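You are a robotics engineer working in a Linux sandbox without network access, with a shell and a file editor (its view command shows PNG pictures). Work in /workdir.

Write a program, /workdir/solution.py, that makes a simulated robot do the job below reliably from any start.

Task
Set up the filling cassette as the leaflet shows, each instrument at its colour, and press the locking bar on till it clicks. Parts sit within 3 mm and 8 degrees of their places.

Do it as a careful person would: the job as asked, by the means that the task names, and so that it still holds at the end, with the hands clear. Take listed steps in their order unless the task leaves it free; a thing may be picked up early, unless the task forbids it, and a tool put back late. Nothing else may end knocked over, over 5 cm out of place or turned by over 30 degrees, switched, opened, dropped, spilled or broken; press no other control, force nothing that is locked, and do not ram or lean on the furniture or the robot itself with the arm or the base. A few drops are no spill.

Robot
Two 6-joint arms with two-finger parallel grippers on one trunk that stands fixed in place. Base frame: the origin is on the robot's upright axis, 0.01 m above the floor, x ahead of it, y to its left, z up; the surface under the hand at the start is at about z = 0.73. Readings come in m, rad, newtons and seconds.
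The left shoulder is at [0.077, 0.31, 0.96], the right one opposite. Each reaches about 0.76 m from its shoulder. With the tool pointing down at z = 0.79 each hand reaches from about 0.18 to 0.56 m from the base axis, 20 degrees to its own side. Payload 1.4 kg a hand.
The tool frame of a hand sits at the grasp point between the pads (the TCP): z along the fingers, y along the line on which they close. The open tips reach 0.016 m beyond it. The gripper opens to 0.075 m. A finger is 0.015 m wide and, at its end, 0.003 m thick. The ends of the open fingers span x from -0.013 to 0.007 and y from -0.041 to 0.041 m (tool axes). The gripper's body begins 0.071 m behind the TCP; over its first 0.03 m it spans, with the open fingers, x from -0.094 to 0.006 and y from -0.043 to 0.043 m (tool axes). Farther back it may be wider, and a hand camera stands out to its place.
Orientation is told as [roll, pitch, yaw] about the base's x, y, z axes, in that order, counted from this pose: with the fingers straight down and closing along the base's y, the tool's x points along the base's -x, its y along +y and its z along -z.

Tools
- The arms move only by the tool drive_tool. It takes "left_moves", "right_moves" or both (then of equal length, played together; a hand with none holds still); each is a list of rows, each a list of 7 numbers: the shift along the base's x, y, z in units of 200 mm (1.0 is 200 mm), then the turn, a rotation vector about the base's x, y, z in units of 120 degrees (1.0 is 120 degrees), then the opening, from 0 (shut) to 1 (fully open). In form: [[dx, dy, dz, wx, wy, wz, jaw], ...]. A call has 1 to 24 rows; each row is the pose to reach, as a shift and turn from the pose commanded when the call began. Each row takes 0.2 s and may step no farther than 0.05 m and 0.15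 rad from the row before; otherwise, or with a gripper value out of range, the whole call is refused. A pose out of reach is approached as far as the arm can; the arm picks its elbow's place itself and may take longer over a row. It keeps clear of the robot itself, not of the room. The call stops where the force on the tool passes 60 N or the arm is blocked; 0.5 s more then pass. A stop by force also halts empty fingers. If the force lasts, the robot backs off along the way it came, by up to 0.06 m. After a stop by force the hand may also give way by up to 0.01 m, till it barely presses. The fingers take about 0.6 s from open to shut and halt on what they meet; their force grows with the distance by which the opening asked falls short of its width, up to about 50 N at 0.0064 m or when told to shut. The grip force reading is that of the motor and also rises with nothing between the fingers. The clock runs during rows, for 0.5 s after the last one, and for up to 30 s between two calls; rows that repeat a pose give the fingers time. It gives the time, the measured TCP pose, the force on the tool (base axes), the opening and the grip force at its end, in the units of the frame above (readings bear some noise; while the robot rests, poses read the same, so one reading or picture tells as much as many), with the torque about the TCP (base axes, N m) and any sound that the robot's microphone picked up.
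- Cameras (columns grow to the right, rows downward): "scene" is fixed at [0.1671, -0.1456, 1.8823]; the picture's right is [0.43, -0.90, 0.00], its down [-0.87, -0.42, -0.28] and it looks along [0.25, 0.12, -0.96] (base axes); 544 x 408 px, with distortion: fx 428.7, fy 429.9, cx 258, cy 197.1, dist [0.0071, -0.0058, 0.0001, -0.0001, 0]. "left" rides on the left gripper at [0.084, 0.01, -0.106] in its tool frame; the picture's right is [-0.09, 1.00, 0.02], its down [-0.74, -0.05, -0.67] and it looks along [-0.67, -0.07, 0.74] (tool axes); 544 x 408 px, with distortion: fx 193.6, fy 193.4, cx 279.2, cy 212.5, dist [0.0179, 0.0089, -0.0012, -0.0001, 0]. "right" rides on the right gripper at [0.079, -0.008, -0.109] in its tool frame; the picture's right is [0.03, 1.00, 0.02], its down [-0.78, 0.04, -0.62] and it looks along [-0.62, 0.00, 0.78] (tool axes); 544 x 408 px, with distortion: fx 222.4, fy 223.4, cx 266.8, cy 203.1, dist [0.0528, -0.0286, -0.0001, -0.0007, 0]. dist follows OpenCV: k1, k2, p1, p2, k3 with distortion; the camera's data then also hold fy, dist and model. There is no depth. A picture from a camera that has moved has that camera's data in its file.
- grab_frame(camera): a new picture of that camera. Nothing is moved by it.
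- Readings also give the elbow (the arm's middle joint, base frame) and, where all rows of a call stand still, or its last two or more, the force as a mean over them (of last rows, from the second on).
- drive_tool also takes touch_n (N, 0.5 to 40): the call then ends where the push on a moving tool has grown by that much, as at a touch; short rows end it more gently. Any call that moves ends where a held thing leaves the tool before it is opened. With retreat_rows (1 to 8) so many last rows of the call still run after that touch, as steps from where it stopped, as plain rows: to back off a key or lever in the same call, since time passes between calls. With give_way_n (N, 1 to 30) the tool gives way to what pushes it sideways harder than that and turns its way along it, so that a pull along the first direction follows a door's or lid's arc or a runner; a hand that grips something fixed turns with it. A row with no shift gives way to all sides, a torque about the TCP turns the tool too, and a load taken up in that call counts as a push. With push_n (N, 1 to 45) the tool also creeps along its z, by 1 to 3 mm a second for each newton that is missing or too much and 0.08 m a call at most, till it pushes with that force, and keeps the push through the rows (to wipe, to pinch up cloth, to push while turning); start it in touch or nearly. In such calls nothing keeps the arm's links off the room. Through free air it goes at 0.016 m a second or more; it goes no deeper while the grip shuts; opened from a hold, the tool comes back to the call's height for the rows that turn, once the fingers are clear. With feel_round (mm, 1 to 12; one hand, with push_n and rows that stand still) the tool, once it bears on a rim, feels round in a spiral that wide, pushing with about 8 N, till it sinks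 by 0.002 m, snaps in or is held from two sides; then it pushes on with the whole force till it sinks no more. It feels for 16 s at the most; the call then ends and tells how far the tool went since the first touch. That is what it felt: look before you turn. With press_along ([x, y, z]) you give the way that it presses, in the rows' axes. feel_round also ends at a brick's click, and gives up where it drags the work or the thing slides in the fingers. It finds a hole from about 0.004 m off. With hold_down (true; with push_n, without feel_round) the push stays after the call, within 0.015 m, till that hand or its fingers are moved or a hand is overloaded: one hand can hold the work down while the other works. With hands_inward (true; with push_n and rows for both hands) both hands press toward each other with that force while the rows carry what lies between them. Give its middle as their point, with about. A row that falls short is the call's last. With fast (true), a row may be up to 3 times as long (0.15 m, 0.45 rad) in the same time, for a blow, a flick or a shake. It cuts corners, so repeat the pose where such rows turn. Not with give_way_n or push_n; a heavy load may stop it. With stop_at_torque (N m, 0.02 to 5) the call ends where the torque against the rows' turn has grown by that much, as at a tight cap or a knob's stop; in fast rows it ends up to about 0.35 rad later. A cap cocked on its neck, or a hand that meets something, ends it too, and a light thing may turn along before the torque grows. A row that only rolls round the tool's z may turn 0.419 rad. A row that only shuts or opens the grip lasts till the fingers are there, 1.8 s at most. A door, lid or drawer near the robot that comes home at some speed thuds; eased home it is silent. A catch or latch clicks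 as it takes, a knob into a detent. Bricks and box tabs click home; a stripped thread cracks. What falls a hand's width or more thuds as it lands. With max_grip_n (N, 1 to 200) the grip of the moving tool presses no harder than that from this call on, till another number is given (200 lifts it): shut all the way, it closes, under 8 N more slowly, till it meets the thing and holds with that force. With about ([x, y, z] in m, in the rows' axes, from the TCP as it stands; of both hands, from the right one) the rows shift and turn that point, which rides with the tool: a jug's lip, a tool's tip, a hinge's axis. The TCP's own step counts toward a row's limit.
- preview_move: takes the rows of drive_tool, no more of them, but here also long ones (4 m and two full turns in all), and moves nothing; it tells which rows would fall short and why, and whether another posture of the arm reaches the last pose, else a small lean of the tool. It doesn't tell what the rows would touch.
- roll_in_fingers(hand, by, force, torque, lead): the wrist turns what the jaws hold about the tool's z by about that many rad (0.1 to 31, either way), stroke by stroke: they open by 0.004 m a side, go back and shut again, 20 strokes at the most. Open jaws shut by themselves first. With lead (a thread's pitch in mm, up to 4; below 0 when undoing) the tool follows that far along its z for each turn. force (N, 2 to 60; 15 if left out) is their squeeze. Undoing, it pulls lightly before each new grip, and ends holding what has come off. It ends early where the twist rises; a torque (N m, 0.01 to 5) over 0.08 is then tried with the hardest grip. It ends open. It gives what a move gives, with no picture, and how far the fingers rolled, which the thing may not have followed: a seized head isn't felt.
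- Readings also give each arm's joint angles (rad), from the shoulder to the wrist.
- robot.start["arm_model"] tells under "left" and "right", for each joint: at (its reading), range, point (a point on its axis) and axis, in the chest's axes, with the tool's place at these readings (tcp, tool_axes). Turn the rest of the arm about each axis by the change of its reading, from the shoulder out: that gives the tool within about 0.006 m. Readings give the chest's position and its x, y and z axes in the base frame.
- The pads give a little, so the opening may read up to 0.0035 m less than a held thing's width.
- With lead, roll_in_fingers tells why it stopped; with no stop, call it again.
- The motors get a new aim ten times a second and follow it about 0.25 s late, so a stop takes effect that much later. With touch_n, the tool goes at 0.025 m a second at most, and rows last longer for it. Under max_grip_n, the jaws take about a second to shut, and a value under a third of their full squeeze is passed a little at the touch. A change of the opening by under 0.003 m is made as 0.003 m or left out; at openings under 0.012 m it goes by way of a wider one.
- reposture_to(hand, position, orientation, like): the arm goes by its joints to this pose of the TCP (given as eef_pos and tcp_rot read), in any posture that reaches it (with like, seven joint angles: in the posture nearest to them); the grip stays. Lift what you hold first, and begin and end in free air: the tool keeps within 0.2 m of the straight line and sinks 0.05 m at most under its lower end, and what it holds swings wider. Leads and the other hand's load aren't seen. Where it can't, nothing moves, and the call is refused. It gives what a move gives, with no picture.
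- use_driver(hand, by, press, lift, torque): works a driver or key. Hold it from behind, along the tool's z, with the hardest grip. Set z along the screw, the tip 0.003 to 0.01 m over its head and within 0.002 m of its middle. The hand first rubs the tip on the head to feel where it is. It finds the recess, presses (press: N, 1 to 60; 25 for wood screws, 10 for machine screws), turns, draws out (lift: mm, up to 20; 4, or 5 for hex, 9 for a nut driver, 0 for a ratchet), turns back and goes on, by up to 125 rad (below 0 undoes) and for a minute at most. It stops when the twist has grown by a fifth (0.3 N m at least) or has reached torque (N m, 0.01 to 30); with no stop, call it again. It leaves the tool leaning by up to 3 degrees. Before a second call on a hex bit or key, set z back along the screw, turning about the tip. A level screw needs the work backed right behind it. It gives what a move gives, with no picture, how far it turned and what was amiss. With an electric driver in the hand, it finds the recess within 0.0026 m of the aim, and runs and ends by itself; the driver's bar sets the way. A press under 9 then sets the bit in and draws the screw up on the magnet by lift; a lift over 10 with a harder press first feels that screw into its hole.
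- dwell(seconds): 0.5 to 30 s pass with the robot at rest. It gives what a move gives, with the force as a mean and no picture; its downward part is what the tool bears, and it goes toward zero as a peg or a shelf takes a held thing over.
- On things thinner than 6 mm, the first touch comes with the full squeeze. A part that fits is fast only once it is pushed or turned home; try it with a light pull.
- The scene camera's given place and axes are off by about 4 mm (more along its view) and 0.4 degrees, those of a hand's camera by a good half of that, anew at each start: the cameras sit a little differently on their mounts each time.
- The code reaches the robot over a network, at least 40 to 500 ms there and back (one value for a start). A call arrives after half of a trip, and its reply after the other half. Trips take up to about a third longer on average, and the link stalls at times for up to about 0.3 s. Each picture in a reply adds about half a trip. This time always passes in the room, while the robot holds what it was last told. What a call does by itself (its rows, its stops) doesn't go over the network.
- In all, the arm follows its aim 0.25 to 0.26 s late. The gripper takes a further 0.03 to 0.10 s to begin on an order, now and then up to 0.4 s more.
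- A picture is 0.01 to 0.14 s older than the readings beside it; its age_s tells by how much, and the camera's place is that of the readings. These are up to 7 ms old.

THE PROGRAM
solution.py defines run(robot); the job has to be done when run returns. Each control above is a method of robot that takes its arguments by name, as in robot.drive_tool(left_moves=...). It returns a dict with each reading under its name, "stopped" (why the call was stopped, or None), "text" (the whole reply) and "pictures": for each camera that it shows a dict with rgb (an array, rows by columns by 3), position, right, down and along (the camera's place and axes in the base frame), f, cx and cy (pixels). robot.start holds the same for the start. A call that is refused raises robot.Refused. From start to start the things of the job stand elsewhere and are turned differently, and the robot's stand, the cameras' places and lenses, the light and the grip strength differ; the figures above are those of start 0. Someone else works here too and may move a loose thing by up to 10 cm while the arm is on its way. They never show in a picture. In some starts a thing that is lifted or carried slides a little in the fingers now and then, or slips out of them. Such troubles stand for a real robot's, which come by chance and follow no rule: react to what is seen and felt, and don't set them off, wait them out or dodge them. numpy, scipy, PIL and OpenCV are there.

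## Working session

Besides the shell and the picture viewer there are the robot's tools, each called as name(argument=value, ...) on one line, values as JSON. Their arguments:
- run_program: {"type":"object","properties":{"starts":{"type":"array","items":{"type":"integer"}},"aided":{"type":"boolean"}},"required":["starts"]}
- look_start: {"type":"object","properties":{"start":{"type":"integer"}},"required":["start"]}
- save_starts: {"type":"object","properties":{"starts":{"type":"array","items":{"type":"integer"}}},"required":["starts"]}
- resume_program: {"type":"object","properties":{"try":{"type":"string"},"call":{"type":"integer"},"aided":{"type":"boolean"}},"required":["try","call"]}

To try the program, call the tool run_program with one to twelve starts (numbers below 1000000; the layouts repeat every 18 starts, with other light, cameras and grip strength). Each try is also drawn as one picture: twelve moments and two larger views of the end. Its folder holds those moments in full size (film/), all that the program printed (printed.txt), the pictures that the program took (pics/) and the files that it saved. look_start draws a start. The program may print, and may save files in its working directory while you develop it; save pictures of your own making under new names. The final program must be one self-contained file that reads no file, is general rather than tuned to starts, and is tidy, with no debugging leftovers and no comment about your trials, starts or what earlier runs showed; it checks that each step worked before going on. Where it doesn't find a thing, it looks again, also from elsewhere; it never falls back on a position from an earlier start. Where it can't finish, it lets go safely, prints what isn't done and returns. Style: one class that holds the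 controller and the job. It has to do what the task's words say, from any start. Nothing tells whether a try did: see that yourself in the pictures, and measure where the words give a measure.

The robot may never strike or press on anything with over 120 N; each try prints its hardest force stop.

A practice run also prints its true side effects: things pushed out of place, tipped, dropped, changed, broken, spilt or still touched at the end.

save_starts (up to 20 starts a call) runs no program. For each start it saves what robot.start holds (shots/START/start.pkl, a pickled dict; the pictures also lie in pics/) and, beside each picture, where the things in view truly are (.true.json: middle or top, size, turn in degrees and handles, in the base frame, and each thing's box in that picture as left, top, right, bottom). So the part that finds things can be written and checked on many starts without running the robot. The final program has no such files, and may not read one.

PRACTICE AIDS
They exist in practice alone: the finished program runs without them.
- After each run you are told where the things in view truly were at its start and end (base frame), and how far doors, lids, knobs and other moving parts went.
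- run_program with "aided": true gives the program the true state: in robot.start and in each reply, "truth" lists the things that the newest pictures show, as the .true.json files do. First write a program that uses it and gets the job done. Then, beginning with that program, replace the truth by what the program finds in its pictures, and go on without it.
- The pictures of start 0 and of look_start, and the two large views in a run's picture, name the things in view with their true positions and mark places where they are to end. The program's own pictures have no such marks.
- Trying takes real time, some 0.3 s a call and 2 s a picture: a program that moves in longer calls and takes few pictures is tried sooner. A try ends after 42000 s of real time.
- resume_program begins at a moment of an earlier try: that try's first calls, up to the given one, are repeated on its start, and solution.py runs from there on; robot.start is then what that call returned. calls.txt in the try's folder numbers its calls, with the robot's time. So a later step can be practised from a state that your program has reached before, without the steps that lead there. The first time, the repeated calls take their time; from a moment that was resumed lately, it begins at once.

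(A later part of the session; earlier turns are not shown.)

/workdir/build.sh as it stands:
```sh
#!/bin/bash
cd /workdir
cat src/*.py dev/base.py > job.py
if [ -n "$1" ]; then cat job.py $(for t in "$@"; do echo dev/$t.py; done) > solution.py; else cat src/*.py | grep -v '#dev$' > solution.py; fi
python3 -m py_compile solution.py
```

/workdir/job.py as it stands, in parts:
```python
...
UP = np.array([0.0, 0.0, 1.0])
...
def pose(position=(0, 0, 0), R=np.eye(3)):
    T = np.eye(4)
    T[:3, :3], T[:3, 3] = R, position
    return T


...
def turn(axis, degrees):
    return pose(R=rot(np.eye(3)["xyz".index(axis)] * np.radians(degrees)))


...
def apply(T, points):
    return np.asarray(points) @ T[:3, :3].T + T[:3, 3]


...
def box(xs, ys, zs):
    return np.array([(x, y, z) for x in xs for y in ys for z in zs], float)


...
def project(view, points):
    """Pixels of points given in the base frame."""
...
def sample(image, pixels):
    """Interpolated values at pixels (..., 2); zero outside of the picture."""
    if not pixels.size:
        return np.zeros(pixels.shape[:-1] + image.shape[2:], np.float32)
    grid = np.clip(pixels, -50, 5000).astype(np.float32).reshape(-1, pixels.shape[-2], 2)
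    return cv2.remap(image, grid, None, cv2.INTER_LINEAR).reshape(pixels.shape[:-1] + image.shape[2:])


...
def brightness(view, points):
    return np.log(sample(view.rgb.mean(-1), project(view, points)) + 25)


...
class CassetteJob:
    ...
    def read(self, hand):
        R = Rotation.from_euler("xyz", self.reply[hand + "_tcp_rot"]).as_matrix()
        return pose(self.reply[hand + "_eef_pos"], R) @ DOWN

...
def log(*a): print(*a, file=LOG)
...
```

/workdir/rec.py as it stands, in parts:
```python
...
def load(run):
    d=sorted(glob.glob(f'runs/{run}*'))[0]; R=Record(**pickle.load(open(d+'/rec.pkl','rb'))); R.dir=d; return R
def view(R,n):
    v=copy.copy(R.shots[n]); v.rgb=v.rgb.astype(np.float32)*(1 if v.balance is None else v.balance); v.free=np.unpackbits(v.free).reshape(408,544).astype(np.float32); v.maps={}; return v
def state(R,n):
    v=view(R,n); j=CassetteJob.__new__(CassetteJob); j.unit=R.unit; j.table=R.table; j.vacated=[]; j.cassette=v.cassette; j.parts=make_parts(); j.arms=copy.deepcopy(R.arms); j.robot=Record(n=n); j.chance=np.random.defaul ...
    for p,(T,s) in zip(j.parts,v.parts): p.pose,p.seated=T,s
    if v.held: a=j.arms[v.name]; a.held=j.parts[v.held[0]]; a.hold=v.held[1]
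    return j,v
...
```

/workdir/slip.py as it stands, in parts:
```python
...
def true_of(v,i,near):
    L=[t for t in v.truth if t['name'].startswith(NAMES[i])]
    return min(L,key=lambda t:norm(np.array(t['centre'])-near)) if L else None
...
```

```bash
cd /workdir && cat src/1a_geo.py src/1b_shapes.py src/2a_vis.py
```

```text
"""Sets up the dental filling cassette: rails, instruments, small fittings, locking bar.

The slotted floor of the cassette serves as a measuring target for the hand cameras. It first
calibrates both arms, and then guides every held part into its seat. Lengths are in metres;
tables of shapes are in millimetres at nominal size, and the common scale is measured.
"""
from contextlib import suppress
from types import SimpleNamespace as Record

import cv2
import numpy as np
from numpy.linalg import inv, norm
from scipy.optimize import least_squares
from scipy.spatial import ConvexHull
from scipy.spatial.transform import Rotation

MM = 0.001
UP = np.array([0.0, 0.0, 1.0])
HANDS = ("right", "left")
SIDE = {"left": 1.0, "right": -1.0}


# ---------------------------------------------------------------- poses

def rot(vector):
    return cv2.Rodrigues(np.array(vector, float))[0]


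def rotvec(R):
    return Rotation.from_matrix(R).as_rotvec()


def pose(position=(0, 0, 0), R=np.eye(3)):
    T = np.eye(4)
    T[:3, :3], T[:3, 3] = R, position
    return T


def twist(v):
    return pose(v[:3], rot(v[3:]))


def untwist(T):
    return np.r_[T[:3, 3], rotvec(T[:3, :3])]


def turn(axis, degrees):
    return pose(R=rot(np.eye(3)["xyz".index(axis)] * np.radians(degrees)))


def raised(T, height):
    return pose(UP * height) @ T


def apply(T, points):
    return np.asarray(points) @ T[:3, :3].T + T[:3, 3]


def difference(A, B):
    """Shift and turn, in base axes, that lead from pose B to pose A."""
    return np.r_[A[:3, 3] - B[:3, 3], rotvec(A[:3, :3] @ B[:3, :3].T)]


def nudged(T, v):
    return pose(T[:3, 3] + v[:3], rot(v[3:]) @ T[:3, :3])


def distance(A, B, lever):
    """How far apart two poses are; a turn counts by how far it moves a point at the lever's length."""
    return norm(difference(A, B) * [1, 1, 1, lever, lever, lever])


def wrap(angle):
    return (angle + np.pi) % (2 * np.pi) - np.pi


DOWN = turn("y", 180)

# ---------------------------------------------------------------- arms

UPPER_ARM, FOREARM, FOREARM_BEND = 0.264, np.hypot(0.06, 0.245), np.arctan2(0.06, 0.245)
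LINKS = np.array([[0, 0, 0], [0.02, 0, 0], [0, 0, UPPER_ARM], [-0.06, 0, 0.245], [0, 0, 0.074], [0, 0, 0]])
AXES = np.eye(3)[[2, 1, 1, 1, 0, 2]]
WRIST_TO_TCP = np.array([0.044, 0, 0.1663])
JAW = 0.075
FINGER_TIP = np.array([5.5, 39.5, 16.3]) * MM
PAD = np.array([-0.8, 0, 9.3]) * MM


def shoulder(hand):
    return np.array([0.06, 0.3 * SIDE[hand], 0.96])


def chain(hand, q):
    """The tool's pose, and a point on and the direction of each joint's axis."""
    R, p, points, axes = np.eye(3), shoulder(hand), [], []
    for link, axis, angle in zip(LINKS, AXES, q):
        p = p + R @ link
        R = R @ rot(axis * angle)
        points.append(p)
        axes.append(R @ axis)
    return pose(p + R @ WRIST_TO_TCP, R), np.array(points), np.array(axes)


def joints(hand, T):
    """Joint angles for tool poses (..., 4, 4), and the least margin to a limit in rad."""
    R = T[..., :3, :3]
    wrist = T[..., :3, 3] - R @ WRIST_TO_TCP - shoulder(hand)
    q1 = np.arctan2(wrist[..., 1], wrist[..., 0])
    c, s = np.cos(q1)[..., None], np.sin(q1)[..., None]
    ahead, across = c * R[..., 0, :] + s * R[..., 1, :], c * R[..., 1, :] - s * R[..., 0, :]
    q5, q6 = -np.arcsin(np.clip(across[..., 2], -1, 1)), np.arctan2(across[..., 0], across[..., 1])
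    pitch = np.arctan2(ahead[..., 2], R[..., 2, 2]) % (2 * np.pi)
    out = np.hypot(wrist[..., 0], wrist[..., 1]) - LINKS[1, 0] - LINKS[4, 2] * np.sin(pitch)
    rise = wrist[..., 2] - LINKS[4, 2] * np.cos(pitch)
    cosine = (out ** 2 + rise ** 2 - UPPER_ARM ** 2 - FOREARM ** 2) / (2 * UPPER_ARM * FOREARM)
    bend = np.arccos(np.clip(cosine, -1, 1))
    q2 = np.arctan2(out, rise) - np.arctan2(FOREARM * np.sin(bend), UPPER_ARM + FOREARM * np.cos(bend))
    q3 = bend + FOREARM_BEND
    q4 = pitch - q2 - q3
    margin = np.min([1.5 * bend - 0.51 - 5 * np.maximum(cosine - 1, 0), 3.05 - q3, 1.53 - abs(q4), 1.5 - abs(q5),
                     2.05 - abs(q6)], axis=0)
    return np.stack([q1, q2, q3, q4, q5, q6], -1), margin


def gravity_torque(hand, q):
    tool, points, axes = chain(hand, q)
    centres = np.array([points[1], (points[1] + points[2]) / 2, (points[2] + points[3]) / 2, points[4],
                        points[4] + 0.03 * tool[:3, 2], apply(tool, [-0.035, 0, -0.1])])
    weights = -9.8 * np.outer([0, 1.4, 1.0, 0.45, 0.4, 0.7], UP)
    return np.array([np.cross(centres[j:] - points[j], weights[j:]).sum(0) @ axes[j] for j in range(6)])


def path(hand, A, B, step):
    """Poses from A to B: the wrist goes straight, and the tool turns the way its joints allow."""
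    qa, qb = joints(hand, A)[0], joints(hand, B)[0]
    swing = (qb[0] - qb[5]) - (qa[0] - qa[5])
    quaternion = Rotation.from_matrix(B[:3, :3] @ A[:3, :3].T).as_quat()
    swing += wrap(2 * np.arctan2(quaternion[2], quaternion[3]) - swing)
    lean = rotvec(rot(-UP * swing) @ B[:3, :3] @ A[:3, :3].T)
    start, end = apply(A, -WRIST_TO_TCP), apply(B, -WRIST_TO_TCP)
    angle = np.hypot(swing, norm(lean))
    count = int(max((norm(end - start) + 0.12 * abs(swing) + 0.18 * norm(lean)) / step, angle / 0.13)) + 1
    poses = []
    for t in np.arange(1, count + 1) / count:
        T = pose(start + t * (end - start), rot(UP * swing * t) @ rot(lean * t) @ A[:3, :3]) @ pose(WRIST_TO_TCP)
        T[2, 3] = A[2, 3] + t * (B[2, 3] - A[2, 3])
        poses.append(T)
    return poses


def gripper_hulls(gap):
    """Convex pieces of the fingers and of the gripper's body, in the tool frame."""
    sections = [(16.3, -8, 3.3), (0, -21, 5.5), (-13, -31, 7), (-45, -55, 22), (-56, -92, 25), (-70, -92, 25)]
    rings = [[(x, y, z) for x in (back, 6.5) for y in (0, thick)] for z, back, thick in sections]
    pieces = [np.array(a + b) * MM + [0, gap / 2, 0] for a, b in zip(rings, rings[1:])]
    return pieces + [p * [1, -1, 1] for p in pieces] + [box((-94, 7), (-50, 50), (-130, -56)) * MM]


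def gripper_points(gap):
    """Points on the fingers, the gripper's body and the camera, in the tool frame."""
    hulls = gripper_hulls(gap) + [box((0, 95), (-24, 24), (-135, -100)) * MM]
    lines = [np.linspace(a, b, int(norm(a - b) / (0.006 - 0.2 * hull[:, 2].max())) + 2)
             for hull in hulls for i, a in enumerate(hull) for j, b in enumerate(hull[:i]) if i ^ j in (1, 2, 4)]
    return np.unique(np.vstack(lines).round(5), axis=0)


# ---------------------------------------------------------------- shapes

def box(xs, ys, zs):
    return np.array([(x, y, z) for x in xs for y in ys for z in zs], float)


def circle(radius, z, x=0.0, y=0.0, count=32):
    a = np.arange(count) * 2 * np.pi / count
    return np.c_[x + radius * np.cos(a), y + radius * np.sin(a), np.full(count, float(z))]


def lathed(*profile):
    return np.vstack([circle(radius, z) for radius, z in profile])


def loop(points):
    """Edges of a figure on a level face; the body's colour lies to their left."""
    return [(a, b, UP, UP) for a, b in zip(points, np.roll(points, -1, 0))]


def hoop(points):
    """Edges of a line round a cylinder's wall."""
    pairs = [(a, b, a + b - 2 * points.mean(0)) for a, b in zip(points, np.roll(points, -1, 0))]
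    return [(a, b, out / norm(out), out / norm(out)) for a, b, out in pairs]


def rim(radius, z, side, x=0.0):
    return loop(circle(radius, z, x, count=int(2.5 * radius) + 8)[::side])


def rounded(x, y, z, length, width, radius):
    """The outline of a level rectangle with round corners, from its middle and its half sides."""
    count = int(radius / 2) + 2
    arc = np.c_[np.cos(np.linspace(0, np.pi / 2, count)), np.sin(np.linspace(0, np.pi / 2, count))]
    arc = (arc - 1) * (radius - 0.01) + [length, width]
    points = np.vstack([arc, arc[::-1] * [-1, 1], -arc, arc[::-1] * [1, -1]]) + [x, y]
    return np.c_[points, np.full(len(points), z)][norm(points - np.roll(points, 1, 0), axis=1) > 0.1]


def make_shape(pieces, marks=()):
    """A body of convex pieces: their planes, and points along its edges with the two faces' normals."""
    planes, samples = [], []
    edges = [(*mark, -1) for mark in marks]
    for index, piece in enumerate(pieces):
        hull = ConvexHull(piece)
        planes.append(np.unique(hull.equations.round(5), axis=0))
        for face, normal in enumerate(hull.equations[:, :3]):
            for corner, other in enumerate(hull.neighbors[face]):
                a, b = piece[np.delete(hull.simplices[face], corner)]
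                if np.cross(b - a, normal) @ hull.equations[other, :3] < 0:
                    a, b = b, a
                if other > face and normal @ hull.equations[other, :3] < 0.9999:
                    edges.append((a, b, normal, hull.equations[other, :3], index))
    for a, b, left, right, index in edges:
        count = int(norm(b - a) / 3) + 1
        for t in (np.arange(count) + 0.5) / count:
            point = a + t * (b - a)
            if index < 0 or all((p @ np.r_[point, 1]).max() > 0.01 for i, p in enumerate(planes) if i != index):
                samples.append((point, (b - a) / count, left, right))
    points, steps, left, right = np.moveaxis(samples, 1, 0)
    corners = np.vstack(pieces or [points])
    return Record(pieces=pieces, planes=planes, points=points, steps=steps, left=left, right=right,
                  corners=corners[ConvexHull(corners).vertices])


def rail_shape():
    teeth = []
    for x in range(-104, 105, 26):
        ends = np.clip([x - 7.4, x + 7.4], -104, 104)
        teeth.append(np.vstack([box(ends, (-6, 6), (8.9, 15.8)), box(ends + [1.7, -1.7], (-6, 6), (19.4,))]))
    return make_shape([box((-104, 104), (-6, 6), (0, 8.9))] + teeth)


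def handle_shape():
    """An instrument's handle along x, with its eight grey rings."""
    marks = [edge for x in (-32, -28, -24, -20, 20, 24, 28, 32) for side in (-1, 1)
             for edge in hoop(circle(5.1, x + 0.6 * side, count=12)[::side, [2, 0, 1]])]
    return make_shape([lathed((2.9, -54), (5.03, -48.7), (5.03, 48.7), (2.9, 54))[:, [2, 0, 1]]], marks)


def make_kind(shape, grips, ends, entry, aim, leeway=2.5, looms=0.0, turns=(0, 180), faces=(), extra=()):
    """What parts of one form have in common.

    grips: middle, direction of the jaws, width, how far the tips reach below the middle, and cost.
    ends: the points that have to meet the seat. entry: the height at which they meet its guides.
    aim: how closely they are steered there. leeway: how far off its place the seated part may be.
    looms: how much nearer than it is the held part looks, since its outline blurs outward.
    turns: the angles about z that leave the part as it is. faces: the other ways in which it may lie.
    """
    return Record(shape=shape, grips=grips, ends=np.array(ends), entry=entry, aim=aim, leeway=leeway, looms=looms,
                  turns=[turn("z", angle) for angle in turns], rests=[np.eye(4)] + [turn(*face) for face in faces],
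                  solids=shape.pieces + list(extra), long=shape.corners.max() > 50)


def round_kind(shape, height, width):
    grips = [((0, 0, height), (np.cos(a), np.sin(a), 0), width, reach, cost)
             for a in np.radians(np.arange(0, 180, 15)) for reach, cost in ((8, 0), (3, 0.6))]
    grips.append(((0, 0, shape.corners.max() / 2), UP, shape.corners.max(), 4, 1))
    return make_kind(shape, grips, ends=[(0, 0, 0), (0, 0, 10)], entry=7, aim=1.0, looms=2.0,
                     turns=range(0, 360, 15), faces=[("x", 90), ("x", 180)])


ALONG, ACROSS = np.eye(3)[:2]
RAIL = make_kind(
    rail_shape(), ends=[(-80, 0, 0), (80, 0, 0)], entry=7, aim=1.2, faces=[("x", 90), ("x", 180)],
    grips=[((0, 0, 14), ALONG, 15, 4.5, 0), ((0, 0, 19), ALONG, 15, 4.5, 2)]
    + [((x, 0, 11), ACROSS, 12, 7, 0.3 + abs(x) / 20) for x in (-26, 0, 26)])
BAR = make_kind(
    make_shape([box((-117, 117), (-8, 8), (0, 8.7)), box((-19.6, 19.6), (-5.8, 5.8), (9.8, 19))],
               rim(4, 8.7, -1, -109) + rim(4, 8.7, -1, 109)),
    ends=[(-109, 0, 0), (109, 0, 0)], entry=9.5, aim=0.9, faces=[("x", 90)],
    grips=[((0, 0, 14), ALONG, 40, 4.5, 0), ((0, 0, 19), ALONG, 40, 6, 2), ((0, 0, 14), ACROSS, 12, 4.5, 0.6)])
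HANDLE = make_kind(
    handle_shape(), ends=[(-40, 0, 0), (40, 0, 0)], entry=8, aim=1.5, leeway=1.5, looms=1.0,
    extra=[box((-84, 84), (-6, 6), (-1, 1))],
    grips=[((x, 0, 0), (0, np.cos(a), np.sin(a)), 10, reach,
            abs(x) / 20 + 4 * abs(a) + (8 - reach) * (10 + abs(x)) / 40)
           for x in (-20, -13, 0, 13, 20) for a in np.arange(-2, 3) * np.pi / 16 for reach in (8, 4.3)])
CUP = round_kind(make_shape([lathed((13.2, 0), (14.3, 2), (14.9, 27.6))], rim(12, 27.6, -1)), 18, 30)
HOLDER = round_kind(make_shape([lathed((10.5, 0), (12, 2), (12, 33.9))], rim(6.9, 34.4, -1) + rim(8.95, 34, 1)), 21, 24)
PLAIN_WALL = make_shape([], [edge for z in range(9, 29, 3) for edge in hoop(circle(12, z, count=24))])
STAND = make_kind(
    make_shape([np.vstack([box((-11.4, 11.4), (-21.2, 21.2), (0.4,)), box((-11.7, 11.7), (-21.5, 21.5), (24.5,))])]),
    ends=[(0, -22, 0), (0, 22, 0)], entry=7, aim=1.0, looms=0.7, faces=[("y", 90), ("x", 90)],
    extra=[box((-8, 8), (-16, 16), (24, 38))],
    grips=[((0, 0, 17), axis, width, reach, cost + (8 - reach) / 8)
           for axis, width, cost in ((ALONG, 24, 0.2), (ACROSS, 44, 0)) for reach in (8, 3)])
WALL = Record(kind=Record(shape=make_shape([box((-60, 60), (-1, 1), (0, 17))]),
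                          grips=[((x, 0, 14), ACROSS, 5, 3, abs(x) / 50) for x in range(-50, 55, 26)]))

RACK_RIBS = [box((34 * side, 46 * side), (-45, 45), (0, 5)) for side in (-1, 1)]
COLOURS = ("red", "orange", "yellow", "green", "blue", "purple", "white", "black")
HUES = {"red": (1, 12, 0.45), "orange": (26, 11, 0.45), "yellow": (51, 11, 0.45), "green": (131, 20, 0.36),
        "blue": (216, 16, 0.48), "purple": (267, 18, 0.35), "teal": (174, 18, 0.45), "pink": (335, 16, 0.27),
        "copper": (7, 12, 0.55), "navy": (218, 18, 0.33)}
LANES = -115.0 + 26 * np.arange(8)
PATCHES = np.array([[(x, y, 0) for y in (-79, 79)] for x in LANES[:6]])
SLOTS = np.array([(x + 0.25, y - 0.25, 0) for x in range(-135, 136, 10) for y in range(-60, 61, 20)])
RIMS = [(0, 0, 17.4, 144, 94, 7), (117, -60, 6.3, 14.3, 14.3, 14.3), (117, -3, 6.3, 17.3, 17.3, 17.3),
        (117, 55, 6.6, 14.6, 24.5, 1)]
FLOOR_HEIGHT = 6.0
OUTLINE = np.array([145, 95])
CASSETTE = ([box((-145, 145), (-95, 95), (-FLOOR_HEIGHT, 0)), box((100, 135), (-75, 81), (0, 7))]
            + [box((140 * side, 145 * side), (-95, 95), (0, 18)) for side in (-1, 1)]
            + [box((-145, 145), (90 * side, 95 * side), (0, 18)) for side in (-1, 1)]
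            + [box((x - 8, x + 8), (y - 9, y + 9), (0, 7)) for x in (-102, 54) for y in (-40, 40)]
            + [circle(radius, top, x) for x in (-133, 85) for radius, top in ((5.5, 20.5), (3.3, 30))])


def cassette_pattern():
    """What shows of the cassette: the floor's slots and patches, and the rims of the wall and the sockets."""
    figures = [rounded(x, y, 0, 2.05, 7.1, 2.05) for x, y, _ in SLOTS]
    figures += [rounded(x + 0.25, y - 0.25, 0, 9.7, 9, 2) for x in LANES for y in (-80.8, 80.8)]
    figures += [rounded(*place[:3], *np.subtract(place[3:], 0.9 * side))[::side] for place in RIMS for side in (1, -1)]
    shape = make_shape([], [edge for figure in figures for edge in loop(figure)])
    walls = [np.vstack([rounded(x, y, z, *size) for z in (0, 6.3)]) for x, y, _, *size in RIMS[1:]]
    for side in (-1, 1):
        walls += [box((143 * side, 145 * side), (-95, 95), (0, 17)), box((-145, 145), (93 * side, 95 * side), (0, 17))]
    shape.planes = make_shape(walls).planes
    return Record(name="cassette", kind=Record(shape=shape), colour="black")


PATTERN = cassette_pattern()


def make_parts():
    """The parts in the leaflet's order, each with its seat in the cassette."""
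    rows = [("rail", RAIL, "teal", (-24, y, 0), 0) for y in (40, -40)]
    rows += [(colour + " instrument", HANDLE, colour, (x, 0, 14.7), 90) for colour, x in zip(COLOURS, LANES)]
    rows += [("pellet holder", HOLDER, "line", (117, -60, 0), 0), ("liner cup", CUP, "navy", (117, -3, 0), 0),
             ("bur stand", STAND, "copper", (117, 55, 0), 0), ("locking bar", BAR, "pink", (-24, 0, 20.5), 0)]
    return [Record(name=name, kind=kind, colour=colour, place=np.array(place), yaw=yaw, pose=None, last=None,
                   turns=kind.turns[:1] if colour == "red" else kind.turns, seated=False, mirages=[])
            for name, kind, colour, place, yaw in rows]

# ---------------------------------------------------------------- pictures

def project(view, points):
    """Pixels of points given in the base frame."""
    X = apply(inv(view.camera), points)
    x, y = np.moveaxis(X[..., :2] / np.maximum(X[..., 2:], 1e-3), -1, 0)
    k1, k2, p1, p2, k3 = view.dist
    r = np.minimum(x * x + y * y, 3.5)
    gain = 1 + r * (k1 + r * (k2 + r * k3))
    return np.stack([view.K[0, 0] * (x * gain + 2 * p1 * x * y + p2 * (r + 2 * x * x)) + view.K[0, 2],
                     view.K[1, 1] * (y * gain + p1 * (r + 2 * y * y) + 2 * p2 * x * y) + view.K[1, 2]], -1)


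def sample(image, pixels):
    """Interpolated values at pixels (..., 2); zero outside of the picture."""
    if not pixels.size:
        return np.zeros(pixels.shape[:-1] + image.shape[2:], np.float32)
    grid = np.clip(pixels, -50, 5000).astype(np.float32).reshape(-1, pixels.shape[-2], 2)
    return cv2.remap(image, grid, None, cv2.INTER_LINEAR).reshape(pixels.shape[:-1] + image.shape[2:])


def blur(image, sigma):
    return cv2.GaussianBlur(image, (0, 0), sigma)


def brightness(view, points):
    return np.log(sample(view.rgb.mean(-1), project(view, points)) + 25)


def plane_grid(xs, ys, z=0.0):
    x, y = np.meshgrid(xs, ys)
    return np.stack([x, y, np.full_like(x, z, dtype=float)], -1)


def cover(view, hulls, margin):
    """Mask of the pixels that convex bodies hide."""
    mask = np.zeros(view.rgb.shape[:2], np.uint8)
    for hull in hulls:
        if apply(inv(view.camera), hull)[:, 2].min() > 0.005:
            outline = cv2.convexHull(np.round(np.clip(project(view, hull), -3000, 3000) * 8).astype(np.int32))
            cv2.fillConvexPoly(mask, outline, 1, shift=3)
    disc = cv2.getStructuringElement(cv2.MORPH_ELLIPSE, (2 * margin + 1, 2 * margin + 1))
    return cv2.dilate(mask, disc).astype(np.float32)


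def likeness(view, colour):
    """From 0 to 1: how much each pixel looks like this colour. "line" stands for thin dark lines."""
    if colour not in view.maps:
        rgb = blur(view.rgb, 0.6)
        a, b = rgb[..., 0] - 0.5 * (rgb[..., 1] + rgb[..., 2]), 0.866 * (rgb[..., 1] - rgb[..., 2])
        saturation = np.hypot(a, b) / (rgb.max(-1) + 12)
        light = np.log(view.rgb.mean(-1) + 15)
        if colour in HUES:
            hue, width, usual = HUES[colour]
            off = wrap(np.arctan2(b, a) - np.radians(hue)) / np.radians(width)
            result = np.clip((saturation / usual - 0.5) / 0.4, 0, 1) * np.exp(-0.25 * np.square(off * off))
        else:
            if colour == "line":
                contrast = 2.5 * cv2.morphologyEx(light, cv2.MORPH_BLACKHAT, np.ones((5, 5)))
            elif colour == "black":
                contrast = 1.2 * (cv2.blur(light, (41, 41)) - light) + 0.2
            else:
                contrast = 1.5 * (light - cv2.blur(light, (41, 41))) + 0.35
            result = np.clip(contrast, 0, 1) * np.clip((0.24 - saturation) / 0.12, 0, 1)
        view.maps[colour] = result.astype(np.float32)
    return view.maps[colour]


def peak_offset(before, at, after):
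    return 0.5 * (before - after) / np.minimum(before + after - 2 * at, -1e-9)


def finger_tips(views):
    """Where the camera, as it is said to sit, sees the middle between the open finger tips."""
    view = views[0]
    image = np.percentile([v.rgb.max(-1) for v in views], 70, axis=0).astype(np.float32)
    tips = []
    for side in (-1, 1):
        grid = plane_grid(side * FINGER_TIP[1] + np.arange(-14, 14, 0.1) * MM, np.arange(36, -4, -0.1) * MM,
                          FINGER_TIP[0])[..., [2, 0, 1]]
        patch = sample(image, project(view, apply(view.tool, grid)))
        dark, bright = np.percentile(patch[-60:], 10), np.median(patch[:150])
        labels = cv2.connectedComponents((patch < (dark + bright) / 2).astype(np.uint8))[1]
        if bright < dark + 25 or not labels[-1].any():
            return None
        rows, columns = np.nonzero(labels == np.bincount(labels[-1][labels[-1] > 0]).argmax())
        tips.append(grid[rows.min(), int(round(columns[rows < rows.min() + 12].mean()))])
    eye = (inv(view.tool) @ view.camera)[:3, 3]
    middle = eye + ((tips[0] + tips[1]) / 2 - eye) * 2 * FINGER_TIP[1] / (tips[1][1] - tips[0][1])
    return middle if abs(tips[0][2] - tips[1][2]) < 2 * MM else None


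# ---------------------------------------------------------------- finding the cassette

def patch_maps(view):
    return [likeness(view, colour) for colour in COLOURS[:6]]


def patch_score(view, T, unit, free):
    """About the number of colour patches that show where this pose of the cassette puts them."""
    probes = np.array([(x, y, 0) for x in (-6.5, 6.5, -13, 13) for y in (-3, 3)])
    signs = np.repeat([0.25, -0.25], 4)
    total = 0.0
    for image, centres in zip(patch_maps(view), PATCHES):
        pixels = project(view, apply(T, (centres[:, None] + probes) * unit))
        total += np.maximum((sample(image, pixels) * sample(free, pixels)) @ signs, 0).sum()
    return total


def cassette_candidates(view, height, unit):
    """Poses on the table at which the rows of colour patches may lie, best first."""
    cell = 0.004
    grid = plane_grid(np.arange(0.15, 0.85, cell), np.arange(-0.6, 0.6, cell), height)
    pixels = project(view, grid)
    maps = [sample(m * view.free, pixels) for m in patch_maps(view)]
    maps = [np.clip(blur(m, 2) - 2.5 * blur(m, 6), 0, 0.2) for m in maps]
    found = []
    for yaw in range(0, 360, 5):
        for stretch in (0.88, 1.0, 1.12):
            total = 0
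            for image, centres in zip(maps, PATCHES):
                for x, y, _ in apply(turn("z", yaw), centres) * unit * stretch / cell:
                    total = total + np.roll(image, (-round(y), -round(x)), (0, 1))
            found.append((total.max(), yaw, grid.reshape(-1, 3)[total.argmax()]))
    kept = []
    for _, yaw, place in sorted(found, key=lambda f: -f[0]):
        T = pose(place) @ turn("z", yaw)
        if all(norm(difference(T, other) * [1, 1, 1, 0, 0, 0.1]) > 0.03 for other in kept):
            kept.append(T)
    return kept[:3]


def align_patches(view, T, unit):
    """Random search for the pose near T that lays the patches on their colours."""
    rng = np.random.default_rng(0)
    spread = np.array([0.01] * 3 + [0.04] * 3)
    points = apply(inv(view.camera) @ T, PATCHES.reshape(-1, 3) * unit)
    tries = rng.normal(size=(6000, 6)) * spread
    for sigma in (6, 5, 4, 3, 3, 3, 3):
        moved = points @ Rotation.from_rotvec(-tries[:, 3:]).as_matrix() + tries[:, None, :3]
        pixels = project(view, apply(view.camera, moved))
        score = sum(sample(blur(m, sigma) - blur(m, 3 * sigma), pixels[:, 2 * i:2 * i + 2]).sum(1)
                    for i, m in enumerate(patch_maps(view)))
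        best = tries[np.argsort(0.02 * ((tries / spread) ** 2).sum(1) - score)[:60]]
        jitter = rng.multivariate_normal(np.zeros(6), np.cov(best.T) / 2, 3000)
        tries = np.vstack([best, best[rng.integers(60, size=3000)] + jitter])
    return view.camera @ twist(tries[0]) @ inv(view.camera) @ T


def match_slots(view, T, unit, free):
    """The floor's slots that are found near their expected places, and their pixels."""
    pixels = project(view, apply(T, plane_grid(np.arange(-299.5, 300), np.arange(-159.5, 160)) * unit / 2))
    floor = np.log(sample(view.rgb.mean(-1), pixels) + 10)
    usable = cv2.erode(sample(free, pixels), np.ones((33, 13))) > 0.99
    x, y = np.meshgrid(np.arange(-9, 10) / 2, np.arange(-19, 20) / 2)
    template = np.clip((np.hypot(x, np.maximum(abs(y) - 5, 0)) - 1.9) / 1.5, -0.5, 0.5).astype(np.float32)
    match = cv2.matchTemplate(floor, template, cv2.TM_CCOEFF_NORMED)
    slots, seen = [], []
    for slot in SLOTS:
        u, v = int(2 * slot[0] + 300), int(2 * slot[1] + 160)
        w = match[v - 35:v - 2, u - 19:u + 2]
        a, b = np.unravel_index(w.argmax(), w.shape)
        if usable[v, u] and w[a, b] > 0.75 and 0 < a < 32 and 0 < b < 20:
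            shift = [b - 10 + peak_offset(*w[a, b - 1:b + 2]), a - 16 + peak_offset(*w[a - 1:a + 2, b]), 0]
            slots.append(slot)
            seen.append(slot + np.array(shift) / 2)
    if len(slots) < 12:
        return None
    slots, seen = np.array(slots), np.array(seen)
    shifts = seen - slots
    agree = norm(shifts[:, None] - shifts, axis=-1) < 4
    keep = agree[agree.sum(1).argmax()]
    return slots[keep] * unit, project(view, apply(T, seen[keep] * unit))


def lock_slots(view, T, unit, free, scales):
    """Refines the cassette's pose on its slots; gives it with the number of slots that fit."""
    for scale in scales:
        found = match_slots(view, T, unit, free)
        if found is None:
            return T, 0
        slots, pixels = found
        fit = least_squares(lambda v: np.r_[(project(view, apply(T @ twist(v), slots)) - pixels).ravel(), 10 * v],
                            np.zeros(6), loss="cauchy", f_scale=scale, x_scale=0.01, max_nfev=15)
        T = T @ twist(fit.x)
    return T, int((norm(fit.fun[:-6].reshape(-1, 2), axis=1) < 0.5).sum())


def fit_cassette(view, guess, unit, free):
    """The cassette's pose near a guess, or None. The patches tell which slot is which."""
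    T, count = lock_slots(view, guess, unit, free, (1.5, 0.6))
    if count < 12:
        return None
    options = [T @ pose([x * unit, y * unit, 0]) for x in (0, -10, 10, -20, 20) for y in (0, -20, 20)]
    scores = [patch_score(view, option, unit, free) for option in options]
    best = np.argmax([s - 30 * norm(difference(o, guess)[:3]) for s, o in zip(scores, options)])
    T, count = lock_slots(view, options[best], unit, free, (0.25,))
    return T if count >= 14 and scores[best] > 0.9 and T[2, 2] > 0.98 else None


def search_cassette(view, guess, unit, free):
    """The cassette's pose near the guess or, failing that, anywhere on the table; or None."""
    T = fit_cassette(view, align_patches(view, guess, unit), unit, free)
    if T is not None and patch_score(view, T, unit, free) > 2.5:
        return T
    for candidate in cassette_candidates(view, guess[2, 3], unit):
        T = fit_cassette(view, align_patches(view, candidate, unit), unit, free)
        if T is not None and patch_score(view, T, unit, free) > 2.5:
            return T
    return None
```

```bash
cd /workdir && sed -n 50,130p src/3b_job.py; cat slip.py; cat show.py
```

```text
        hand = HANDS[int(self.cassette[1, 3] + self.chance.normal(0, 0.05) > 0)]
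        self.park(HANDS[hand == HANDS[0]])
        self.arms[hand].jaw = 1.0
        self.move_cassette(self.levelled(self.find_cassette(hand)[1], self.table + FLOOR_HEIGHT * self.unit))
        self.astray = False

    def at_rest(self, part, T, limit=0.03):
        """The pose with a tilt under the limit taken out; an instrument's roll is taken as none."""
        if part.kind is HANDLE:
            slope = np.arcsin(T[2, 0]) if abs(T[2, 0]) > limit else 0.0
            return pose(T[:3, 3], rot(UP * np.arctan2(T[1, 0], T[0, 0])) @ rot(-ACROSS * slope))
        index = abs(T[2, :3]).argmax()
        lean = np.cross(T[:3, index] * np.sign(T[2, index]), UP)
        middle = pose(part.kind.shape.points.mean(0) * self.unit)
        return nudged(T @ middle, np.r_[0, 0, 0, lean]) @ inv(middle) if norm(lean) < limit else T

    def grounded(self, view, part, T):
        """The pose, drawn toward the camera till the part does not reach into the cassette's floor or the table."""
        floor = self.cassette if self.over_cassette(T) else pose(UP * (self.table - 0.5 * MM))
        sight = view.camera[:3, 3] - T[:3, 3]
        return pose(sight / sight[2] * max(-self.foot(part, inv(floor) @ T), 0)) @ T

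    def fit(self, view, part, guess, frame, spread):
        """A fit of a lying part, with what its outline leaves open settled by other signs; or None."""
        fit = fit_part(view, part, guess, frame, spread, self.unit, self.screens(part))
        if fit and part.kind is STAND:
            fit.pose = by_the_burs(view, fit.pose, self.unit)
        if fit and len(part.turns) > 2:
            fit.pose = right_way_round(view, part, fit.pose, self.unit)
        if fit and part.kind.long:
            shift = by_the_ends(view, part, fit.pose, self.unit) @ inv(fit.pose)
            if norm(shift[:3, 3]) > 4 * MM:
                other = fit_part(view, part, shift @ fit.pose, shift @ frame, spread, self.unit, self.screens(part))
                fit = max(fit, other, key=merit)
        log_fit(view, part, guess, fit)  #dev
        return fit

    def refit(self, view, part, guess, shift, depth, tilt=0.005, ease=0.0):
        """A convincing fit of a lying part within about this shift, depth and tilt of a guess; or None."""
        guess = self.at_rest(part, guess)
        corners = part.kind.shape.corners * self.unit
        yaw = 1e-4 if len(part.turns) > 2 and abs(guess[2, 2]) > 0.9 else min(shift / corners.max(), 0.15)
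        frame = guess if part.kind is HANDLE else pose(apply(guess, corners.mean(0)))
        spread = np.diag([shift, shift, 0, 1e-4 if part.kind is HANDLE else tilt, tilt, yaw])
        eye = apply(inv(frame), view.camera[:3, 3])
        spread[2, :3] = depth * eye / norm(eye)
        fit = self.fit(view, part, guess, frame, spread)
        return fit if convincing(part, fit, ease) and not self.sees_through(view, part, fit.pose) else None

    def sees_through(self, view, part, T):
        """Whether the cassette's slots and rims, which may pass for the holder, show where it would hide them."""
        if part.kind is not HOLDER:
            return False
        if "floor" not in view.maps:
            spread = np.diag([0.002] * 3 + [0.005] * 3)
            view.maps["floor"] = fit_part(view, PATTERN, self.cassette, view.tool, spread, self.unit, self.others(part))
        if view.maps["floor"] is None:
            return False
        edges, eye = view.maps["floor"].edges, apply(inv(T), view.camera[:3, 3]) / self.unit
        behind = hidden(part.kind.shape, eye, apply(inv(T), edges.points) / self.unit) * edges.weights
        return behind @ agreement(*match_edges(view, edges)) > 0.34 * (behind.sum() + 6)

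    def locate(self, view, part, just_seen=False):
        """Measures the pose of a lying part from close by. Unless it was just seen, it may also lie in another way."""
        shift, ease = (0.0015, 0.13) if just_seen else (0.004, 0.03)
        before, level = part.pose, self.at_rest(part, part.pose, 0.5)
        depth = 0.0015 + 1.5 * shift
        fits = [self.refit(view, part, level, shift, depth, ease=ease)]
        if not fits[0] or fits[0].edge < 0.6 or not np.allclose(level, self.at_rest(part, before)):
            fits += [self.refit(view, part, level, 2 * shift, depth),
                     self.refit(view, part, before, shift, depth, 30 * shift, ease)]
            if not just_seen and any(fits) and part.kind is not HANDLE:
                fits.append(self.detect(view, part, before[:2, 3], True, 0.04))
        best = fits[np.argmax([merit(fit) - 0.05 * rank for rank, fit in enumerate(fits)])]
        if best is None:
            part.last, part.pose = before if part.last is None else part.last, None
            raise RuntimeError(f"the {part.name} is not where it was")
        if len(part.turns) > 2 and best.pose[:2, 2] @ before[:2, 2] < -0.4:
            best.pose = right_way_round(view, part, end_for_end(part, best.pose, self.unit), self.unit)
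        part.last = part.pose = self.grounded(view, part, best.pose)

# truth of the held part in the tool frame, per hold (frame offset taken from the cassette)
from rec import *
NAMES=['silicone rail']*2+['red mirror','orange','yellow','green','blue','purple','white','black','pellet','liner cup','red bur','locking']
def true_of(v,i,near):
    L=[t for t in v.truth if t['name'].startswith(NAMES[i])]
    return min(L,key=lambda t:norm(np.array(t['centre'])-near)) if L else None
if __name__=='__main__':
  for d in sorted(glob.glob('runs/'+sys.argv[1]+'*')):
    R=load(d[5:]); print('==',d); ns=sorted(R.shots)
    for m,n in zip(ns,ns[1:]):
        w,v=R.shots[m],R.shots[n]
        if v.held and not w.held:
            i=v.held[0]; a,b=true_of(w,i,w.tool[:3,3]),true_of(v,i,v.tool[:3,3])
            if a and b:
                h=lambda t:(t['foot_top_z'][1]-t['foot_top_z'][0])*1e3
                dz=((b['centre'][2]-v.tool[2,3])-(a['centre'][2]-w.tool[2,3]))*1e3
                if len(sys.argv)>2 or abs(h(b)-h(a))>3.5 or abs(dz)>3.5: print(m,NAMES[i][:6],v.name[0],angles(w.tool),'pad',apply(inv(v.held[1]),PAD)*1e3,'gap %.1f %.1f'%(w.gap*1e3,v.gap*1e3),'h %.0f>%.0f dz %.1f'%(h(a),h(b),dz))
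# show.py  run:n:partindex ...   crops around the believed pose after picture n
from rec import *
cache={}; ims=[]
K=float(os.environ.get('K',3)); W=int(os.environ.get('W',45)); H=int(os.environ.get('H',W))
for a in sys.argv[1:]:
    r,ns,i=a.split(':'); R=cache.get(r) or load(r); cache[r]=R; i=int(i)
    for n in ns.split(','):
        n=min(R.shots,key=lambda m:abs(m-int(n))); j,v=state(R,n); nxt=R.shots[min([m for m in R.shots if m>n] or [n])]; p=j.parts[i]
        T=v.tool@nxt.held[1] if nxt.held and nxt.held[0]==i else nxt.parts[i][0]; c=(0,255,0)
        if T is None or (v.held and not nxt.held): T=p.pose; c=(0,0,255)
        e=outline(v,p.kind.shape,T,R.unit,j.screens(p)); x,y=project(v,apply(T,p.kind.shape.corners.mean(0)*R.unit)).astype(int)
        x=np.clip(x,W,544-W); y=np.clip(y,H,408-H); ims.append(pic(v,[(e.pixels,c)],K,(x-W,y-H,x+W,y+H)))
sheet(ims,max(1,int(1400/(2*W*K))))
```

```bash
cd /workdir && cat > w11.py <<'EOF'
from slip import *
from multiprocessing import Pool
cv2.setNumThreads(1)
def feats(view,T,unit):
    sight = view.camera[:3, 3] - apply(T, UP * 24.5 * unit)
    aside = np.cross(T[:3, 2], sight)
    burs = apply(T, box((-5, 5), (-14, 0, 14), range(25, 38, 2)) * unit)
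    pixels = project(view, burs + aside / norm(aside) * unit * [[[-2.5]], [[0]], [[2.5]]])
    left, bur, right = np.log(sample(view.rgb[..., 0], pixels) + 25)
    top = apply(T, box(range(-7, 8, 2), np.linspace(-17, 17, 33), (24.5,)).reshape(8, 3, 11, 3) * unit)
    seen = sight @ T[:3, 2] > 0.2 * norm(sight) and sample(view.free, project(view, top)).min() > 0.99
    marks = np.ptp(brightness(view, top), axis=-1).mean(0).min()
    return [np.mean(np.minimum(left, right) - bur), seen, marks, sight@T[:3,2]/norm(sight), T[2,2], norm(sight)]
def one(d):
    R=load(d[5:]); L=open(d+'/log.txt').read(); ns=sorted(R.shots); out=[]
    for n,m in zip(ns,ns[1:]):
            i,key=12,'bur'
            T=R.shots[m].parts[i][0]
            if 'fit %d %s'%(n,key) not in L or T is None or R.shots[n].held or R.shots[m].held: continue
            j,v=state(R,n); t=true_of(v,i,0); p=j.parts[i]
            if not t or norm(apply(T,UP*.013)-t['centre'])>.022: continue
            middle = pose(UP * 12.4 * j.unit)
            out.append((d[5:],n,t['tilt'],np.array([feats(v,T @ middle @ turn("y", angle) @ inv(middle),j.unit) for angle in (0, 90, 180, 270)],float)))
    return out
with Pool(2) as P: r=sum(P.map(one,sorted(glob.glob('runs/01[678]*')),1),[])
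pickle.dump(r,open('w11.pkl','wb')); print(len(r))
EOF
./build.sh full drop; time OMP_NUM_THREADS=1 python3 w11.py
cat > w12.py <<'EOF'
import pickle, numpy as np
r=pickle.load(open('w11.pkl','rb'))
F=np.array([x[3] for x in r]); c=np.cos(np.radians([x[2] for x in r])); up=c>.7
def ev(w,th,m0,cur,cap=1,start=None):
    s=w*np.clip(F[...,0]-th,0,cap)+F[...,1]*(F[...,2]-m0)-(F[...,4]<-.7)
    res=[]
    # from the right pose, and from a wrong pose
    right=abs(F[...,4]-c[:,None])<.5
    s1=s.copy(); s1[:,0]+=cur; ok=right[np.arange(len(r)),s1.argmax(1)]
    s2=s+cur*(F[...,4]>.7)*(~up)[:,None]+cur*(abs(F[...,4])<.5)*up[:,None]; ok2=right[np.arange(len(r)),s2.argmax(1)]
    return (~ok&up).sum(),(~ok&~up).sum(),(~ok2&up).sum(),(~ok2&~up).sum()
print(up.sum(),(~up).sum())
out=[]
for w in (0,.25,.5,1,2):
  for th in (0,.02,.04):
    for m0 in (.06,.08,.1):
      for cur in (.02,.04,.06,.1):
        e=ev(w,th,m0,cur); out.append((3*e[0]+e[1]+.3*e[2]+.5*e[3],w,th,m0,cur,[int(x) for x in e]))
for o in sorted(out)[:15]: print(o)
print(ev(1,0,.085,.06),ev(0,0,.08,.02))
EOF
python3 w12.py
```

```text
255
184 71
(np.float64(18.8), 1, 0, 0.08, 0.02, [2, 6, 11, 7])
(np.float64(18.8), 2, 0, 0.08, 0.02, [2, 6, 11, 7])
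(np.float64(18.8), 2, 0.02, 0.08, 0.02, [2, 6, 11, 7])
(np.float64(19.1), 0.5, 0, 0.08, 0.02, [2, 6, 12, 7])
(np.float64(19.1), 1, 0.02, 0.08, 0.02, [2, 6, 12, 7])
(np.float64(19.4), 0.5, 0.02, 0.08, 0.02, [2, 6, 13, 7])
(np.float64(19.4), 1, 0.04, 0.08, 0.02, [2, 6, 13, 7])
(np.float64(19.4), 2, 0.04, 0.08, 0.02, [2, 6, 13, 7])
(np.float64(19.7), 0.25, 0, 0.08, 0.02, [2, 6, 14, 7])
(np.float64(19.7), 0.5, 0.04, 0.08, 0.02, [2, 6, 14, 7])
(np.float64(20.3), 0.25, 0.02, 0.08, 0.02, [2, 6, 16, 7])
(np.float64(20.8), 0.25, 0.04, 0.08, 0.02, [2, 6, 16, 8])
(np.float64(21.4), 2, 0, 0.1, 0.04, [2, 6, 18, 8])
(np.float64(21.7), 1, 0, 0.1, 0.04, [2, 6, 19, 8])
(np.float64(21.7), 2, 0.02, 0.1, 0.04, [2, 6, 19, 8])
(np.int64(1), np.int64(21), np.int64(20), np.int64(25)) (np.int64(2), np.int64(6), np.int64(19), np.int64(11))
real	0m3.899s
user	0m5.575s
sys	0m1.032s
```

```bash
cd /workdir && cat >> w12.py <<'EOF'
np.set_printoptions(precision=2,suppress=True,linewidth=200)
s=np.clip(F[...,0],0,1)+F[...,1]*(F[...,2]-.08)-(F[...,4]<-.7); s[:,0]+=.02
right=abs(F[...,4]-c[:,None])<.5
for k in np.flatnonzero(~right[np.arange(len(r)),s.argmax(1)]): print(r[k][:3],s[k],F[k,:,4],'| cur',F[k,0])
EOF
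python3 w12.py | tail -8
```

```text
('016_start40', 524, 0) [-0.02  0.   -1.    0.  ] [ 1.  0. -1. -0.] | cur [-0.03  1.    0.04  0.74  1.    0.18]
('017_start19', 628, 71) [ 0.02  0.   -1.    0.  ] [ 0.91 -0.35 -0.91  0.35] | cur [-0.02  1.    0.08  0.59  0.91  0.2 ]
('017_start21', 535, 90) [ 0.01 -0.02 -1.    0.  ] [ 0.99  0.09 -0.99 -0.09] | cur [-0.02  1.    0.07  0.85  0.99  0.22]
('017_start38', 490, 0) [-0.93  0.   -0.03  0.  ] [-1.  0.  1. -0.] | cur [ 0.05  0.    0.06 -0.79 -1.    0.21]
('018_start24', 804, 91) [ 0.  0. -1. -0.] [ 0.96  0.03 -0.96 -0.03] | cur [-0.05  1.    0.06  0.77  0.96  0.17]
('018_start28', 613, 94) [ 0.22  0.22 -1.    0.  ] [ 1.  0. -1. -0.] | cur [-0.1   1.    0.28  0.91  1.    0.18]
('018_start28', 759, 102) [ 0.07  0.   -1.    0.  ] [ 0.94  0.34 -0.94 -0.34] | cur [-0.15  1.    0.13  0.97  0.94  0.17]
('018_start28', 919, 101) [ 0.02  0.   -1.    0.  ] [ 0.99 -0.17 -0.99  0.17] | cur [-0.04  1.    0.08  0.96  0.99  0.21]
```

```bash
cd /workdir && K=3 W=55 OMP_NUM_THREADS=1 python3 show.py 016_start40:524:12 017_start19:628:12 017_start21:535:12 017_start38:490:12 018_start24:804:12 018_start28:613,759,919:12; grep -n -B3 -A6 'fit 524 ' runs/016_start40/log.txt | cut -c1-150
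```

```text
925-    fit 522 pellet holder [0.  0.5 0.1 9.3 1.1 0.2] sh 0.84 e 0.81 t 0.30 f 0.88 
926-  JUDGE 522 pellet holder True [-0.2  0.1 -0. ] 0.81
927-PLAN 522 liner cup right yaw -0 pitch 25 roll -0 > yaw 72 pitch 25 roll 0 cost 0.8 [-0.  0. 19.] 
928:    fit 524 liner cup [ 0.8 -0.6 -0.2  0.1  1.4 -0. ] sh 1.00 e 0.60 t 0.17 f 0.58 
929:    fit 524 bur stand [ 3.7  4.6 -4.8 -0.8  1.6 10.4] sh 0.90 e 0.35 t 0.23 f 0.61 
930:    fit 524 locking bar [-1.3 -0.   0.4 -2.7  2.  -2.8] sh 0.93 e 0.51 t 0.43 f 0.86 
931-    fit 526 liner cup [-0.6  0.3  0.7  0.1  0.2 -0. ] sh 1.00 e 0.54 t 0.04 f 0.58 
932-   at grasp [-0.7  0.1 -0.9 -1.2  2.5  1.6]
933-   gap -1.4 21.4
934-    fit 532 liner cup [-1.1  0.1  3.2  0.8 25.1 -0. ] sh 0.59 e 0.55 t -0.21 f 0.60 NO
935-    fit 532 liner cup [ 0.3  0.   2.3 -0.2 23.7  0. ] sh 0.59 e 0.54 t -0.17 f 0.61 NO
936-    fit 535 liner cup [  0.1   0.1   2.2 -27.4   9.    0.2] sh 0.60 e 0.53 t 0.12 f 0.88 
```

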